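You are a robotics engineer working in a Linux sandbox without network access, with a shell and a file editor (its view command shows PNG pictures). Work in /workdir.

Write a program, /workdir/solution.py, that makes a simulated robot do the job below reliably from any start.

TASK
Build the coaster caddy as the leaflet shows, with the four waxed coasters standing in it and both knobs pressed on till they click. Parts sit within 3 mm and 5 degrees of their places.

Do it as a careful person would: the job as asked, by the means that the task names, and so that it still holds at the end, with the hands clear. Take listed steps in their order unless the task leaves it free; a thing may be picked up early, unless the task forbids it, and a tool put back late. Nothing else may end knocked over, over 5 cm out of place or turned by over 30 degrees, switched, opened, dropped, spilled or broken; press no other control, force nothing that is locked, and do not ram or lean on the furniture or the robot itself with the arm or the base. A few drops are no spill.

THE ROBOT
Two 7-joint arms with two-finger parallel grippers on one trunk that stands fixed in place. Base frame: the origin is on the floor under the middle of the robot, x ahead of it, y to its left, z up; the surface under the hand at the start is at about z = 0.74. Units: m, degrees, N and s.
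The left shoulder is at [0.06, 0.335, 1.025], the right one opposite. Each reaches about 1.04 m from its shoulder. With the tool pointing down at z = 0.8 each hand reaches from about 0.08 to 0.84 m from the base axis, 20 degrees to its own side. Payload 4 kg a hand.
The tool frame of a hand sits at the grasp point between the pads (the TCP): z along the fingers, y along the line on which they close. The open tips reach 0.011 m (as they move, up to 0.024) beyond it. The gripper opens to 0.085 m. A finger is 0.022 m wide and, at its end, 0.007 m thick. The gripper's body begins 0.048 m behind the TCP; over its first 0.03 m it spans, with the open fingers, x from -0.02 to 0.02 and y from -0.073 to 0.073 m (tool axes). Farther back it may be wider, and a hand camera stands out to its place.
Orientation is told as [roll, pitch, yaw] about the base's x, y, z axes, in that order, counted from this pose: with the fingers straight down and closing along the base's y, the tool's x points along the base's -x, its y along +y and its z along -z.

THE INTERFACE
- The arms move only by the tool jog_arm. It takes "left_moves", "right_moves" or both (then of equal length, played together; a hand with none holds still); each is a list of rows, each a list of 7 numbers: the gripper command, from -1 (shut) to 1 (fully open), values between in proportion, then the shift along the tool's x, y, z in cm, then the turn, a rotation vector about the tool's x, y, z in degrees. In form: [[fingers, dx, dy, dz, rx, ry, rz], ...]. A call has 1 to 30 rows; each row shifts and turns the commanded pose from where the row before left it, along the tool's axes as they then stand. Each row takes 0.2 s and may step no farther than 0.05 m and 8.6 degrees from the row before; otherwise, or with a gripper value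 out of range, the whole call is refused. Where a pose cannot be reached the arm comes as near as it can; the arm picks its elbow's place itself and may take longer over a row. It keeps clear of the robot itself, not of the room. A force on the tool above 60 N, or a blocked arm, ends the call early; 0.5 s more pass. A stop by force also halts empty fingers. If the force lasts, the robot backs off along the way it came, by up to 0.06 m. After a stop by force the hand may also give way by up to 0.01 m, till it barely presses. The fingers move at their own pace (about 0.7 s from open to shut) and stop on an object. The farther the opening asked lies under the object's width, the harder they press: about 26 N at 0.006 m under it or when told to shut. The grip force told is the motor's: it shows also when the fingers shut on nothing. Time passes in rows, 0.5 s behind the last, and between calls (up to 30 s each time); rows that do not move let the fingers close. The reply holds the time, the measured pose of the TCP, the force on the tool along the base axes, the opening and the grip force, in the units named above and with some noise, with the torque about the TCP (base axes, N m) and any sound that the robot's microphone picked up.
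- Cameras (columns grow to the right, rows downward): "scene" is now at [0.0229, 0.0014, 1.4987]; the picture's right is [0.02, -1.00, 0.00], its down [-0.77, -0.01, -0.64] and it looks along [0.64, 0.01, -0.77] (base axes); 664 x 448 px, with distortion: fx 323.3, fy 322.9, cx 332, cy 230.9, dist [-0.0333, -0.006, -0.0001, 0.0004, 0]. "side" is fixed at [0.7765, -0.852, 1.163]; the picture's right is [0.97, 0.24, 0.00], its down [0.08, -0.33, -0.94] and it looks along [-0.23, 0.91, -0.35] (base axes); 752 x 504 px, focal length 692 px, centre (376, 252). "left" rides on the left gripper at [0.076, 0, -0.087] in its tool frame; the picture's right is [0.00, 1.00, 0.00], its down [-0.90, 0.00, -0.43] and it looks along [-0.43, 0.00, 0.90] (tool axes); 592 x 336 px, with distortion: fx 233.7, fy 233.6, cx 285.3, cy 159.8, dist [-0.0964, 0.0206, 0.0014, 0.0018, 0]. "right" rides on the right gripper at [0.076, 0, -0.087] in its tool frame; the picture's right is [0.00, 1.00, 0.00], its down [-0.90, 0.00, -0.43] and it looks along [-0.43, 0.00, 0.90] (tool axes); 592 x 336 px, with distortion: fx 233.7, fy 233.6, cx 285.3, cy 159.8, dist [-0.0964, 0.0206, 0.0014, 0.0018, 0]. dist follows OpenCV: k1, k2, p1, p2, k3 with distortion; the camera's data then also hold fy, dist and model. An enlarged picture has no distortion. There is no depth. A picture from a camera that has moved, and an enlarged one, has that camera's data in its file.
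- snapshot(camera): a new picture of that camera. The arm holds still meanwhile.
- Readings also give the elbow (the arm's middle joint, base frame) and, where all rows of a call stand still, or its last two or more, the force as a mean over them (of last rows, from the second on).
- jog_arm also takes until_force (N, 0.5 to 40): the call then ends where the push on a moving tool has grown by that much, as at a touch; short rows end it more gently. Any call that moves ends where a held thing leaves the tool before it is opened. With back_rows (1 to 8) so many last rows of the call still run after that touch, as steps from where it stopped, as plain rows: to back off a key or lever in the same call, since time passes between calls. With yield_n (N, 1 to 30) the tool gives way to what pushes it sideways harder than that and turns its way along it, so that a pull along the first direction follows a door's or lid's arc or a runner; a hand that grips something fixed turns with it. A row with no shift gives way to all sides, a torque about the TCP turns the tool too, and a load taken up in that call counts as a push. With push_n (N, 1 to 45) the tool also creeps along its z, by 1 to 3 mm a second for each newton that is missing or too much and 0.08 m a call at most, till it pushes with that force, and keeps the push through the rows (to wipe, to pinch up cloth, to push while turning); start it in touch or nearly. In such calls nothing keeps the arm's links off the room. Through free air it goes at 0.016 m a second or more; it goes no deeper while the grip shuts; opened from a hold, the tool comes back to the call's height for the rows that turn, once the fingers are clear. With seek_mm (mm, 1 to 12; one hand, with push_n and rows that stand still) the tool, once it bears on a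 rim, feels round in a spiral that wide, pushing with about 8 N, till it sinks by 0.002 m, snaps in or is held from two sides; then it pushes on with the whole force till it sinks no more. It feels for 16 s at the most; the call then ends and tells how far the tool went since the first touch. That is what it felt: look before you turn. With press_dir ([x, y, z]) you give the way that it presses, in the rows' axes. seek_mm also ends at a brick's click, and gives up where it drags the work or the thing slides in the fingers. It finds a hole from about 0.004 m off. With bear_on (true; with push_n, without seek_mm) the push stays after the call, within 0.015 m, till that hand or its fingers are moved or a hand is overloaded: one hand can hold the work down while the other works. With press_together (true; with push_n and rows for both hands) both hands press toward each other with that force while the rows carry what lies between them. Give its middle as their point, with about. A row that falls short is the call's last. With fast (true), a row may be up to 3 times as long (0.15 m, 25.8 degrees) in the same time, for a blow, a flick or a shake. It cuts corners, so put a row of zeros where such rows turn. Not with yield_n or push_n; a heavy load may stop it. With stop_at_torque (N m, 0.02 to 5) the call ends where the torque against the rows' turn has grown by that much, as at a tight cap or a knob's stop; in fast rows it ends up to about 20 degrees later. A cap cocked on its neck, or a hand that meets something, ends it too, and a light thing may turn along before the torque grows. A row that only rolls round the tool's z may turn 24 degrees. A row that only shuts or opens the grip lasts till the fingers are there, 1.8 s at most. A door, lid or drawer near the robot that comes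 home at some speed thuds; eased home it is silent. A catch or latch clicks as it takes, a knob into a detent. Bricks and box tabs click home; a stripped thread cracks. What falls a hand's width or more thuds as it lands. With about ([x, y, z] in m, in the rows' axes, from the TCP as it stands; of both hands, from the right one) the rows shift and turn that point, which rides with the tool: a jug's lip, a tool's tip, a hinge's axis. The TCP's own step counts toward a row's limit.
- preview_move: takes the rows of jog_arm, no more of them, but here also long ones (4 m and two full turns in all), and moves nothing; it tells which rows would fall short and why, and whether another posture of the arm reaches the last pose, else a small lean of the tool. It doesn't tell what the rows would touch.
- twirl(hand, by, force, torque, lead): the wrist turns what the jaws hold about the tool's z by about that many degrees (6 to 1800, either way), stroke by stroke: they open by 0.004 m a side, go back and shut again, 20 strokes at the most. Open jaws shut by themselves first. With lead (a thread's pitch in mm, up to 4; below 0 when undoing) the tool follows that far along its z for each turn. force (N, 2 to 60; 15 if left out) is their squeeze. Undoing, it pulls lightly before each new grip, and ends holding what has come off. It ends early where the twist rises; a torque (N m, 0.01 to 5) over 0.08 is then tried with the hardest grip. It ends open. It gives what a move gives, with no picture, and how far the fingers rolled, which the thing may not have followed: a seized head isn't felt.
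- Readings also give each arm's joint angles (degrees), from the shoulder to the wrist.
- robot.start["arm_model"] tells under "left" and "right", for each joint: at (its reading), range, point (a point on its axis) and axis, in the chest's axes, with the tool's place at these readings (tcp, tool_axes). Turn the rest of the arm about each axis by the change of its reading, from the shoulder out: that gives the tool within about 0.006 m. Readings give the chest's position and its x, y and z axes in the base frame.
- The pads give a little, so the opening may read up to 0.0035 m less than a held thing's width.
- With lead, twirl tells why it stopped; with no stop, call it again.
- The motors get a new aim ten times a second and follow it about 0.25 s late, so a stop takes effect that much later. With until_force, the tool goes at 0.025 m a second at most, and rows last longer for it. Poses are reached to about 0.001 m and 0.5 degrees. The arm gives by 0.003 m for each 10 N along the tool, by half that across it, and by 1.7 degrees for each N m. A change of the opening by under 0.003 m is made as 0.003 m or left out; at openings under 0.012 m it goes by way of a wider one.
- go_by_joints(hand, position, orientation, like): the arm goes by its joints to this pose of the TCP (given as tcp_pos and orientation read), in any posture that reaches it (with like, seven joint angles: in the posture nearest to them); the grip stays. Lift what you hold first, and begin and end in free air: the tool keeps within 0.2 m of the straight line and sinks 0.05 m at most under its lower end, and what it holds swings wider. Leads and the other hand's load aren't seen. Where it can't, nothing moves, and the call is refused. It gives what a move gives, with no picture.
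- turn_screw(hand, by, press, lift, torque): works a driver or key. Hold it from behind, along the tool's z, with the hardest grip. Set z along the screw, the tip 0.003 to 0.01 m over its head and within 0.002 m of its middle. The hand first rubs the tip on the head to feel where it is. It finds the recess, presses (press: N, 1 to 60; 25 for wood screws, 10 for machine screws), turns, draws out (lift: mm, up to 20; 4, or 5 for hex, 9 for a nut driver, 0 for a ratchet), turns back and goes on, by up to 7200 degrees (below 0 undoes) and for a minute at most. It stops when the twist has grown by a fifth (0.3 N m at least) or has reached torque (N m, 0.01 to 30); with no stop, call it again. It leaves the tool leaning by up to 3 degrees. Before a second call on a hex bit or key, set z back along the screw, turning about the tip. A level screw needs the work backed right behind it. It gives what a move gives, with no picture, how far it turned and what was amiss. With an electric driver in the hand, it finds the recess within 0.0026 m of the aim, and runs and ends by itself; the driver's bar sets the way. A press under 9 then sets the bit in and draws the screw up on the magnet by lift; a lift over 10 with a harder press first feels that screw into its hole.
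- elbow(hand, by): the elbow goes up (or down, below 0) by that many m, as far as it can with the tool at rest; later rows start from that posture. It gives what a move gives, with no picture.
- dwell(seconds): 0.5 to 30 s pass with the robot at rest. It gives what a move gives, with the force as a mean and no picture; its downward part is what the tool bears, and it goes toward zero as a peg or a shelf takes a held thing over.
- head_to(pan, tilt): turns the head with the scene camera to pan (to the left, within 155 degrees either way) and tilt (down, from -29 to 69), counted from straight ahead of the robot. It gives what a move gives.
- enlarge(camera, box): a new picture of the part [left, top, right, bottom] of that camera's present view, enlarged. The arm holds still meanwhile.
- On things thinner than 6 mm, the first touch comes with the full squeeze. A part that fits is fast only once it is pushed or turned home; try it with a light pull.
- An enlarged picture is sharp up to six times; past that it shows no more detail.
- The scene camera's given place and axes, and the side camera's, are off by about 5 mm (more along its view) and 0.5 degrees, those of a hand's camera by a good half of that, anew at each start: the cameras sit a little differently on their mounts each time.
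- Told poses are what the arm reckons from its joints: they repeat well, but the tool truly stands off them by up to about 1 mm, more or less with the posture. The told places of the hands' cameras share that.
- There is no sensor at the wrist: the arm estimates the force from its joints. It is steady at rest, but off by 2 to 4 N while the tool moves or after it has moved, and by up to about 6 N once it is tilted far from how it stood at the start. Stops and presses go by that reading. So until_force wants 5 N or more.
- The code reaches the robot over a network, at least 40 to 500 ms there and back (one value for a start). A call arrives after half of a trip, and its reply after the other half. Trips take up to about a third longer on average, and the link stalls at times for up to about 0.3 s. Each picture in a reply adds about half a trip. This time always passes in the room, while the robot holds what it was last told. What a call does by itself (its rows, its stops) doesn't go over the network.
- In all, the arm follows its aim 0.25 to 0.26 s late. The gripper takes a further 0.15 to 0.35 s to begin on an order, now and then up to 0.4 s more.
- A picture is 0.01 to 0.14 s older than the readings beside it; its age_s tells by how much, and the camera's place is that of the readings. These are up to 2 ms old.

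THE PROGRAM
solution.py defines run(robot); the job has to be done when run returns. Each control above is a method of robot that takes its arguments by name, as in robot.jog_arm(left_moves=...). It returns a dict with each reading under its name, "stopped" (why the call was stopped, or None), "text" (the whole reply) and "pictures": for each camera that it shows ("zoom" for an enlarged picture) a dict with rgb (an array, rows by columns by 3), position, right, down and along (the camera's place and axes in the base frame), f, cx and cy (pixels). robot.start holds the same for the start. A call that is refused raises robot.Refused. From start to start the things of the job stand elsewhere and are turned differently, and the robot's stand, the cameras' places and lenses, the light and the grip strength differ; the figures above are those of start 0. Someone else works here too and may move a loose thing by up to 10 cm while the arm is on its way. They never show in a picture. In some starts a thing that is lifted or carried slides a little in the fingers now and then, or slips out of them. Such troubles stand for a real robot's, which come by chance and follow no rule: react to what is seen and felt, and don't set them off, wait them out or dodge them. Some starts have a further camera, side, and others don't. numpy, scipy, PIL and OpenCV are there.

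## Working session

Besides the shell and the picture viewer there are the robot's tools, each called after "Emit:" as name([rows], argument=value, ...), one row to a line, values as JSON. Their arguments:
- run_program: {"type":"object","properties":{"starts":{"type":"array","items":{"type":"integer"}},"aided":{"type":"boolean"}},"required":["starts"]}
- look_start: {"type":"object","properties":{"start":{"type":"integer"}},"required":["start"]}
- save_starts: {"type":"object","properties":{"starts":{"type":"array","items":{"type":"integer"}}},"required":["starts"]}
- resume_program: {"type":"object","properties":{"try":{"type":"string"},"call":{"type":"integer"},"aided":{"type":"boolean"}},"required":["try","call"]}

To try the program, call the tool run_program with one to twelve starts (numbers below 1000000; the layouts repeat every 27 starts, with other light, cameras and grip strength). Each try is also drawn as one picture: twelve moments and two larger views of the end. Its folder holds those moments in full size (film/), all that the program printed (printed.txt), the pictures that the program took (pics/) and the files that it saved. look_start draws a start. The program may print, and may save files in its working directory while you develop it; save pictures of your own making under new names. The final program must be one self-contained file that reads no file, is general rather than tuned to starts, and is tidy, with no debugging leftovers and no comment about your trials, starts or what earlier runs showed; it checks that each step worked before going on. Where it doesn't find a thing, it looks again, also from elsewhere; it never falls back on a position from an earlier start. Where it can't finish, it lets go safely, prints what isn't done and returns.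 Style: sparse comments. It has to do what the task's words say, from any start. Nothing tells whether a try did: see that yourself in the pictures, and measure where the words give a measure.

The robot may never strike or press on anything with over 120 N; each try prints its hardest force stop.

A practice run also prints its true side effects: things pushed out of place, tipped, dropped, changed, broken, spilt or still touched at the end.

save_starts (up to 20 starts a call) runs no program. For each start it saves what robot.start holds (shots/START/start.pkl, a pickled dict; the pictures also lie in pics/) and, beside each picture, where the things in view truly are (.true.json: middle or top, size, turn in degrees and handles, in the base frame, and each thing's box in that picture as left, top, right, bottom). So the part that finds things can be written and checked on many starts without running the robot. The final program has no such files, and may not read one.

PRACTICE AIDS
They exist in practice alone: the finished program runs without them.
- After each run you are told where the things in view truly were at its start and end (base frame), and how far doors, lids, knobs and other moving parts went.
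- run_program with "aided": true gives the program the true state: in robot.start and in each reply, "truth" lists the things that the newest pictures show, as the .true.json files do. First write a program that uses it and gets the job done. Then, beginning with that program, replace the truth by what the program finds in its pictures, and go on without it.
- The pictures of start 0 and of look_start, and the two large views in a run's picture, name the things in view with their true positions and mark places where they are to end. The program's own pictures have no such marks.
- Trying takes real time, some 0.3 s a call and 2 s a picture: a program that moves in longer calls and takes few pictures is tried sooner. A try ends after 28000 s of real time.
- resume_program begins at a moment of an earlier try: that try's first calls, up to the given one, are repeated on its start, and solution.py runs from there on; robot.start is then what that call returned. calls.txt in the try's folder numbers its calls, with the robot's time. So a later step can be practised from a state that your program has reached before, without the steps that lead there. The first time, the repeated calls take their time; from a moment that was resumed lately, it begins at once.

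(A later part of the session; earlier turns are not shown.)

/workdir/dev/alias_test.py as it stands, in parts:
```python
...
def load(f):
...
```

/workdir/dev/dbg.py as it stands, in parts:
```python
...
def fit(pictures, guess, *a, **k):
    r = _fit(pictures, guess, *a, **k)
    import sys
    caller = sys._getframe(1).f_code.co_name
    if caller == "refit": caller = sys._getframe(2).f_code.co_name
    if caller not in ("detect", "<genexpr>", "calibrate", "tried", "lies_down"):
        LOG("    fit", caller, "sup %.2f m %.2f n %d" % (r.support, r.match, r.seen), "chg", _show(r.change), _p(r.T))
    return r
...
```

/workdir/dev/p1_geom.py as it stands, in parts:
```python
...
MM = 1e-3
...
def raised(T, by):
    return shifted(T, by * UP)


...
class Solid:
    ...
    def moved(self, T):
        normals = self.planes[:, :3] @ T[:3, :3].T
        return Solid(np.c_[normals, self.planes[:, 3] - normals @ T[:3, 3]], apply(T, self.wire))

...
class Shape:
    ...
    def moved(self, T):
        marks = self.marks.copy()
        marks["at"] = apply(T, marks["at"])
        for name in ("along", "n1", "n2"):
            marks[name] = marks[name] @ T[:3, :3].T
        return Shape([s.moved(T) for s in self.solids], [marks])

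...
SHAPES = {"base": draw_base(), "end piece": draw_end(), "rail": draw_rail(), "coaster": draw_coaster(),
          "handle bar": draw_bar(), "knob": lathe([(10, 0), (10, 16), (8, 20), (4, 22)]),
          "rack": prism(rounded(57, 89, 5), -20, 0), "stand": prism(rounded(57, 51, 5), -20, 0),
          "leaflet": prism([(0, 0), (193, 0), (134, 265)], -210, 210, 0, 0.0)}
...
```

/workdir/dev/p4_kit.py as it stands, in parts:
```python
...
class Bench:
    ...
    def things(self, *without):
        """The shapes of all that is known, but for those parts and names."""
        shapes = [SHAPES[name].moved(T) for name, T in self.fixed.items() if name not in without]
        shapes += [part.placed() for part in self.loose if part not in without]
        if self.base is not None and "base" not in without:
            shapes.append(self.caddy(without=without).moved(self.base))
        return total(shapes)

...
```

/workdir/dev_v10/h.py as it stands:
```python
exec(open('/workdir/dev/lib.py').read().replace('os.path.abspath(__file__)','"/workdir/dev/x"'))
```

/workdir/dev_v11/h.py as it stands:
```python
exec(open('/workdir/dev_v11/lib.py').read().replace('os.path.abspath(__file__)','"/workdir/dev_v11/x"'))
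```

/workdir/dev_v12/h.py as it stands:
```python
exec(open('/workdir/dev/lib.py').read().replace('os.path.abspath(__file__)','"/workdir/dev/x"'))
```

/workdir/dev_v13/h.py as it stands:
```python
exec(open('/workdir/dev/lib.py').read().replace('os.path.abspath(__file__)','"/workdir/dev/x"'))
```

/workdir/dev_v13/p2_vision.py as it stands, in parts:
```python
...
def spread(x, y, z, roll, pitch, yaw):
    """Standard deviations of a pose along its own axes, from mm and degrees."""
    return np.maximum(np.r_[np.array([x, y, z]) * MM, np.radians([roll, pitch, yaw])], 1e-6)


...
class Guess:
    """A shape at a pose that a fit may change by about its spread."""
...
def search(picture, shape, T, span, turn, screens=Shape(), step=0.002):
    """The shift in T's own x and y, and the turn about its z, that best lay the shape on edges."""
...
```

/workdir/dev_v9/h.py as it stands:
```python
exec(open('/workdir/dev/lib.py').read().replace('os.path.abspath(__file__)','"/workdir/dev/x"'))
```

View /workdir/tmp/o2.png

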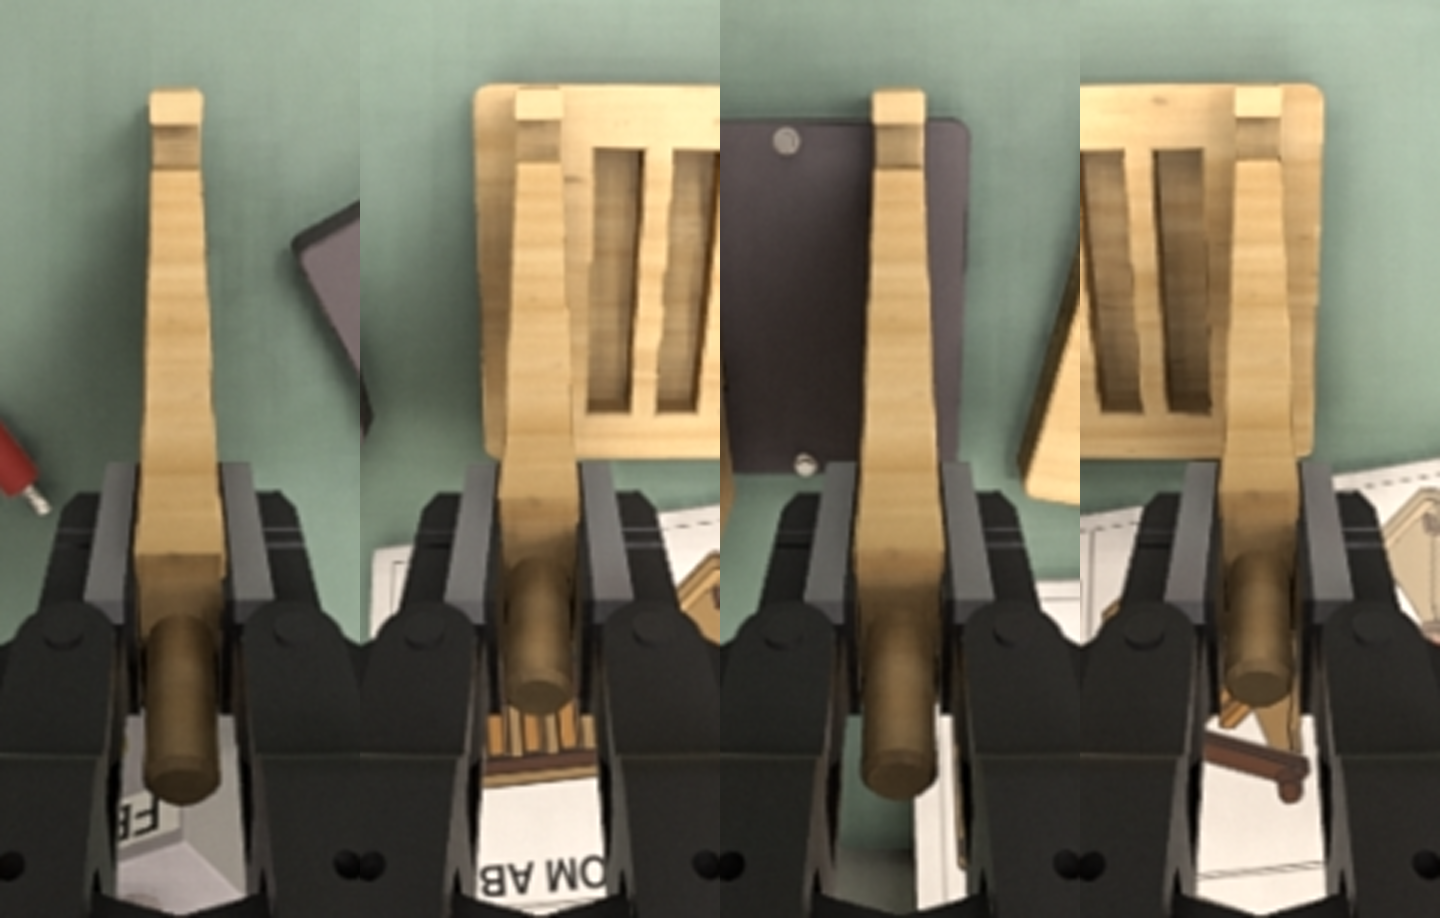

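```bash
cd /workdir && cat > dev/sunk_test.py <<'E'
exec(open('/workdir/dev/alias_test.py').read().split("if __name__")[0])
import re,collections
rows=[]
for f in sorted(glob.glob('/workdir/runs/06[0-9]_*/log.txt')+glob.glob('/workdir/runs/07[0-2]_*/log.txt')):
    L=open(f).read().split('\n'); last=None
    for i,l in enumerate(L):
        m=re.search(r'#(\d+) (snapshot|enlarge) (\w+)',l)
        if m: last=int(m[1])
        m=re.search(r'(SLIDE|held) \[ \d \] weight ([\d.]+)',l)
        if m:
            hs=[]
            for l2 in L[i+1:]:
                if 'STATE' in l2 or 'snapshot' in l2: break
                q=re.search(r'at \[.*\] h (-?[\d.]+)',l2)
                if q: hs.append(float(q[1]))
            rows.append((f[:-7]+'p%03d.pkl'%last,m[1],float(m[2]),hs[-1] if hs else None,len(hs)))
out=[]
for f,verdict,w,h,n in rows[int(sys.argv[1])::2]:
    if not os.path.exists(f): continue
    st=pickle.load(open(f,'rb'))
    if not st['held'] or st['held'][1] not in sys.argv[2:]: continue
    st,b,p,scr=load(f); T=[T for s,T,w in st['hand'] if s==st['held'][0]][0]; shape=SHAPES[st['held'][1]].moved(st['held'][2])
    t=time.time()
    ms=[fit([p],Guess(shape,raised(T,-s*MM),spread(0.5,0.4,1.2,0.3,0.5,0.3)),b.things(),0.002).match for s in range(0,28,3)]
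    out.append((f[14:],st['held'][1],verdict,w,h,n,ms,time.time()-t))
pickle.dump(out,open('/workdir/tmp/sk%s.pkl'%sys.argv[1],'wb'))
E
(python3 dev/sunk_test.py 0 "end piece" > tmp/a1.txt 2>&1 &) ; python3 dev/sunk_test.py 1 "end piece" > tmp/a2.txt 2>&1; sleep 6; cat tmp/a1.txt tmp/a2.txt
cat > tmp/sk.py <<'E'
import pickle,numpy as np
np.set_printoptions(precision=2,suppress=True,linewidth=200)
D=sum((pickle.load(open(f'/workdir/tmp/sk{i}.pkl','rb')) for i in (0,1)),[])
print(len(D),np.mean([d[-1] for d in D]))
g=[]
for f,k,v,w,h,n,ms,t in sorted(D):
    ms=np.array(ms); gain=ms[3:].max()-ms[:3].max()
    if v=='SLIDE' or gain>-0.05 or (h is not None and h>3): print(f,v,w,h,n,ms,'%.2f'%gain)
    else: g.append(gain)
print(len(g),np.percentile(g,[0,50,90,99,100]))
E
python3 tmp/sk.py
```

```text
163 0.19842031689509293
060_start126/p020.pkl held 6.8 1.0 2 [0.72 0.72 0.69 0.67 0.61 0.61 0.55 0.55 0.52 0.49] -0.05
060_start126/p042.pkl held 6.78 0.9 2 [0.79 0.79 0.76 0.76 0.65 0.62 0.57 0.56 0.51 0.47] -0.03
060_start127/p047.pkl held 1.07 18.1 23 [0.79 0.79 0.71 0.53 0.47 0.45 0.37 0.35 0.32 0.41] -0.26
060_start127/p074.pkl held 1.07 17.8 23 [0.3  0.32 0.32 0.28 0.2  0.21 0.2  0.27 0.25 0.27] -0.05
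060_start127/p101.pkl SLIDE 1.07 None 0 [0.26 0.28 0.32 0.28 0.23 0.21 0.25 0.24 0.2  0.23] -0.04
060_start128/p043.pkl held 6.5 1.0 2 [0.78 0.77 0.79 0.79 0.7  0.66 0.63 0.63 0.53 0.51] 0.00
060_start132/p043.pkl held 7.4 0.9 2 [0.77 0.77 0.74 0.74 0.69 0.55 0.57 0.51 0.5  0.46] -0.03
060_start133/p020.pkl held 7.69 7.7 2 [0.59 0.64 0.75 0.75 0.69 0.7  0.7  0.57 0.53 0.52] -0.00
060_start134/p043.pkl held 7.2 1.3 2 [0.73 0.72 0.67 0.69 0.63 0.57 0.49 0.48 0.45 0.39] -0.04
060_start136/p042.pkl held 6.86 1.2 2 [0.7  0.65 0.67 0.67 0.64 0.61 0.52 0.5  0.48 0.45] -0.02
061_start125/p120.pkl SLIDE 5.12 None 0 [0.41 0.43 0.43 0.36 0.33 0.35 0.3  0.29 0.32 0.31] -0.07
064_start203/p021.pkl held 7.8 1.0 2 [0.7  0.7  0.66 0.66 0.58 0.59 0.55 0.52 0.47 0.43] -0.04
064_start203/p043.pkl held 7.95 0.9 2 [0.77 0.77 0.73 0.73 0.64 0.6  0.54 0.5  0.38 0.4 ] -0.04
064_start205/p043.pkl held 6.96 0.8 2 [0.79 0.78 0.74 0.75 0.67 0.58 0.57 0.58 0.52 0.47] -0.04
064_start207/p042.pkl held 6.75 1.2 2 [0.8  0.79 0.79 0.78 0.68 0.61 0.56 0.53 0.52 0.47] -0.02
065_start140/p062.pkl held 6.03 1.1 2 [0.72 0.73 0.71 0.71 0.62 0.61 0.55 0.5  0.47 0.42] -0.02
065_start148/p042.pkl held 6.29 1.1 2 [0.78 0.74 0.76 0.75 0.64 0.62 0.6  0.58 0.48 0.46] -0.03
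065_start149/p021.pkl SLIDE 6.64 None 0 [0.54 0.56 0.69 0.7  0.59 0.55 0.49 0.48 0.48 0.49] 0.01
065_start149/p063.pkl held 6.69 0.9 2 [0.73 0.72 0.69 0.69 0.62 0.61 0.55 0.51 0.48 0.43] -0.04
065_start151/p021.pkl SLIDE 6.8 None 0 [0.41 0.48 0.46 0.54 0.58 0.7  0.72 0.72 0.61 0.6 ] 0.25
065_start151/p041.pkl SLIDE 6.88 None 0 [0.4  0.43 0.43 0.56 0.57 0.57 0.57 0.54 0.52 0.55] 0.14
065_start151/p061.pkl SLIDE 7.59 None 0 [0.5  0.67 0.67 0.62 0.61 0.56 0.5  0.5  0.51 0.5 ] -0.05
066_start155/p082.pkl held 6.91 1.3 2 [0.75 0.74 0.72 0.73 0.64 0.62 0.58 0.5  0.49 0.46] -0.02
066_start160/p020.pkl held 6.67 0.9 2 [0.75 0.75 0.7  0.71 0.66 0.63 0.59 0.54 0.48 0.47] -0.04
068_start213/p021.pkl held 7.96 0.9 2 [0.71 0.71 0.66 0.67 0.62 0.59 0.58 0.58 0.55 0.52] -0.04
068_start215/p043.pkl held 6.63 0.9 2 [0.79 0.78 0.75 0.75 0.66 0.59 0.53 0.5  0.47 0.45] -0.04
068_start217/p021.pkl held 5.49 12.4 23 [0.73 0.73 0.66 0.66 0.6  0.59 0.54 0.51 0.52 0.48] -0.08
068_start217/p048.pkl SLIDE 5.49 None 0 [0.4  0.43 0.48 0.49 0.51 0.53 0.53 0.66 0.67 0.68] 0.20
068_start217/p110.pkl held 0.02 2.7 2 [0.71 0.77 0.75 0.76 0.67 0.61 0.52 0.54 0.51 0.45] -0.02
068_start217/p132.pkl held 7.93 7.1 2 [0.63 0.68 0.75 0.75 0.74 0.73 0.68 0.64 0.58 0.52] 0.01
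068_start218/p116.pkl held 3.49 3.7 2 [0.61 0.78 0.81 0.79 0.69 0.58 0.55 0.53 0.5  0.46] -0.02
068_start219/p043.pkl held 7.25 1.3 2 [0.65 0.65 0.6  0.62 0.58 0.54 0.52 0.46 0.46 0.43] -0.04
068_start221/p022.pkl held 6.8 1.3 2 [0.75 0.74 0.7  0.7  0.6  0.54 0.53 0.51 0.47 0.4 ] -0.05
068_start222/p020.pkl held 7.14 0.9 2 [0.78 0.78 0.74 0.73 0.64 0.62 0.63 0.62 0.51 0.44] -0.05
068_start222/p043.pkl held 7.17 1.2 2 [0.76 0.76 0.74 0.75 0.67 0.65 0.68 0.62 0.56 0.52] -0.01
068_start223/p043.pkl held 7.05 0.9 2 [0.81 0.8  0.76 0.77 0.65 0.61 0.56 0.54 0.5  0.46] -0.04
070_start224/p022.pkl held 6.65 1.0 2 [0.79 0.79 0.73 0.75 0.65 0.63 0.62 0.58 0.54 0.51] -0.05
070_start225/p020.pkl SLIDE 6.5 None 0 [0.36 0.39 0.36 0.37 0.37 0.32 0.33 0.33 0.33 0.36] -0.02
070_start225/p040.pkl held 0.0 8.3 2 [0.47 0.47 0.53 0.52 0.52 0.53 0.52 0.5  0.4  0.37] -0.01
070_start229/p020.pkl held 7.61 13.4 23 [0.45 0.47 0.56 0.55 0.7  0.71 0.68 0.66 0.66 0.6 ] 0.14
070_start229/p047.pkl held 7.61 13.3 23 [0.52 0.52 0.55 0.56 0.65 0.65 0.65 0.65 0.64 0.58] 0.11
070_start229/p074.pkl held 7.61 13.4 23 [0.51 0.5  0.55 0.53 0.68 0.68 0.64 0.65 0.67 0.63] 0.14
070_start229/p144.pkl SLIDE 7.69 None 0 [0.52 0.56 0.56 0.58 0.63 0.61 0.55 0.57 0.56 0.55] 0.07
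070_start229/p164.pkl held 7.6 7.6 2 [0.53 0.54 0.55 0.6  0.64 0.72 0.7  0.7  0.68 0.62] 0.17
070_start230/p043.pkl held 7.25 1.0 2 [0.74 0.72 0.72 0.71 0.65 0.6  0.51 0.5  0.44 0.41] -0.03
070_start231/p044.pkl held 6.96 4.7 2 [0.53 0.66 0.66 0.62 0.64 0.55 0.53 0.51 0.5  0.49] -0.03
070_start234/p042.pkl held 7.03 1.0 2 [0.72 0.71 0.75 0.75 0.67 0.67 0.62 0.54 0.49 0.46] 0.00
070_start235/p020.pkl held 3.33 4.4 5 [0.6  0.74 0.75 0.73 0.6  0.58 0.5  0.51 0.41 0.44] -0.03
071_start229/p144.pkl SLIDE 7.67 None 0 [0.55 0.59 0.59 0.66 0.65 0.63 0.52 0.62 0.61 0.52] 0.08
071_start229/p165.pkl held 7.61 12.4 23 [0.5  0.5  0.57 0.62 0.67 0.68 0.68 0.62 0.58 0.57] 0.11
071_start229/p192.pkl held 7.61 12.3 23 [0.55 0.54 0.58 0.57 0.65 0.65 0.62 0.64 0.63 0.63] 0.07
112 [-0.51 -0.1  -0.06 -0.05 -0.05]
```

```bash
cd /workdir && (python3 dev/sunk_test.py 0 rail coaster "handle bar" knob > tmp/a1.txt 2>&1 &) ; python3 dev/sunk_test.py 1 rail coaster "handle bar" knob > tmp/a2.txt 2>&1; sleep 12; cat tmp/a1.txt tmp/a2.txt
cat > tmp/sk.py <<'E'
import pickle,numpy as np
np.set_printoptions(precision=2,suppress=True,linewidth=200)
D=sum((pickle.load(open(f'/workdir/tmp/sk{i}.pkl','rb')) for i in (0,1)),[])
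print(len(D),np.mean([d[-1] for d in D]))
for kind,nn in (('rail',3),('coaster',1),('handle bar',3),('knob',2)):
  g=[]
  for f,k,v,w,h,n,ms,t in sorted(D):
    if k!=kind: continue
    ms=np.array(ms); gain=ms[nn:].max()-ms[:nn].max()
    if gain>0.03 or n>15: print(k,f,v,w,h,n,ms,'%.2f'%gain)
    else: g.append(gain)
  print(kind,len(g),np.percentile(g,[0,50,90,99,100]))
E
python3 tmp/sk.py
```

```text
745 0.16557149567060023
rail 070_start225/p192.pkl SLIDE 0.98 None 0 [0.52 0.55 0.56 0.75 0.75 0.74 0.69 0.55 0.51 0.46] 0.19
rail 185 [-0.42 -0.22 -0.13 -0.04 -0.01]
coaster 060_start128/p203.pkl SLIDE 3.11 None 0 [0.49 0.7  0.74 0.69 0.39 0.4  0.3  0.34 0.33 0.33] 0.24
coaster 060_start130/p352.pkl SLIDE 3.94 None 0 [0.34 0.34 0.36 0.4  0.42 0.41 0.34 0.3  0.36 0.42] 0.08
coaster 064_start203/p163.pkl SLIDE 3.3 None 0 [0.45 0.48 0.51 0.54 0.46 0.78 0.78 0.54 0.42 0.47] 0.33
coaster 064_start203/p209.pkl held 3.33 -0.0 6 [0.76 0.79 0.53 0.49 0.48 0.46 0.45 0.46 0.45 0.41] 0.03
coaster 064_start204/p205.pkl held 2.83 4.8 6 [0.67 0.62 0.72 0.6  0.52 0.42 0.5  0.53 0.54 0.49] 0.05
coaster 064_start204/p231.pkl SLIDE 3.04 None 0 [0.6  0.78 0.78 0.77 0.58 0.48 0.52 0.52 0.5  0.5 ] 0.18
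coaster 064_start204/p252.pkl SLIDE 3.04 None 0 [0.62 0.76 0.75 0.62 0.45 0.43 0.43 0.4  0.39 0.37] 0.14
coaster 065_start142/p285.pkl held 3.18 13.5 23 [0.89 0.89 0.56 0.51 0.47 0.44 0.42 0.41 0.4  0.39] -0.00
coaster 065_start145/p257.pkl held 3.19 None 0 [0.59 0.76 0.71 0.65 0.62 0.44 0.43 0.39 0.32 0.35] 0.17
coaster 065_start145/p261.pkl SLIDE 3.19 None 0 [0.57 0.49 0.61 0.59 0.58 0.51 0.46 0.39 0.4  0.41] 0.04
coaster 065_start148/p279.pkl SLIDE 3.21 None 0 [0.46 0.44 0.68 0.64 0.62 0.45 0.39 0.39 0.37 0.37] 0.22
coaster 066_start157/p194.pkl held 3.1 None 0 [0.62 0.74 0.74 0.57 0.5  0.5  0.42 0.34 0.37 0.34] 0.12
coaster 066_start157/p198.pkl held 3.1 0.5 6 [0.61 0.75 0.78 0.7  0.49 0.47 0.47 0.42 0.42 0.39] 0.17
coaster 066_start158/p307.pkl held 3.17 None 0 [0.77 0.82 0.52 0.48 0.44 0.48 0.44 0.4  0.37 0.34] 0.04
coaster 066_start159/p276.pkl SLIDE 3.13 None 0 [0.42 0.56 0.51 0.51 0.55 0.51 0.71 0.69 0.53 0.54] 0.29
coaster 066_start159/p457.pkl SLIDE 3.21 None 0 [0.65 0.71 0.69 0.48 0.44 0.42 0.47 0.51 0.49 0.5 ] 0.06
coaster 066_start161/p246.pkl SLIDE 3.33 None 0 [0.5  0.48 0.5  0.63 0.62 0.56 0.45 0.45 0.4  0.41] 0.13
coaster 068_start212/p161.pkl SLIDE 3.25 None 0 [0.57 0.67 0.75 0.71 0.48 0.45 0.41 0.38 0.34 0.39] 0.18
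coaster 068_start212/p234.pkl held 3.24 3.5 6 [0.66 0.77 0.74 0.52 0.48 0.47 0.41 0.36 0.37 0.37] 0.10
coaster 068_start215/p137.pkl SLIDE 3.14 None 0 [0.56 0.78 0.76 0.77 0.52 0.5  0.45 0.42 0.45 0.41] 0.22
coaster 068_start215/p265.pkl SLIDE 3.06 None 0 [0.41 0.37 0.47 0.5  0.67 0.78 0.72 0.5  0.48 0.42] 0.37
coaster 068_start217/p257.pkl SLIDE 3.38 None 0 [0.48 0.47 0.42 0.44 0.77 0.76 0.7  0.55 0.57 0.48] 0.29
coaster 069_start218/p289.pkl SLIDE 3.2 None 0 [0.47 0.46 0.49 0.54 0.67 0.68 0.7  0.48 0.47 0.45] 0.23
coaster 070_start224/p219.pkl SLIDE 3.28 None 0 [0.53 0.52 0.73 0.67 0.52 0.45 0.45 0.48 0.43 0.44] 0.19
coaster 070_start230/p232.pkl SLIDE 3.24 None 0 [0.51 0.54 0.7  0.71 0.53 0.35 0.31 0.3  0.27 0.28] 0.20
coaster 070_start231/p297.pkl held 3.2 1.2 4 [0.86 0.89 0.58 0.5  0.44 0.41 0.42 0.39 0.39 0.39] 0.03
coaster 070_start233/p247.pkl held 3.23 None 0 [0.77 0.82 0.71 0.42 0.38 0.33 0.32 0.32 0.29 0.3 ] 0.05
coaster 070_start234/p184.pkl SLIDE 3.21 None 0 [0.46 0.44 0.45 0.51 0.58 0.58 0.44 0.4  0.38 0.41] 0.12
coaster 070_start235/p223.pkl SLIDE 3.05 None 0 [0.53 0.56 0.62 0.58 0.42 0.42 0.39 0.39 0.42 0.42] 0.09
coaster 327 [-0.21 -0.01  0.    0.02  0.03]
handle bar 70 [-0.6  -0.42 -0.32 -0.01 -0.  ]
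knob 065_start151/p405.pkl held 6.88 1.6 9 [0.78 0.83 0.87 0.2  0.32 0.28 0.34 0.25 0.31 0.32] 0.03
knob 069_start218/p389.pkl held 0.0 1.7 2 [0.82 0.75 0.55 0.64 0.71 0.64 0.52 0.73 0.92 0.87] 0.10
knob 131 [-0.68 -0.36 -0.01  0.02  0.02]
```

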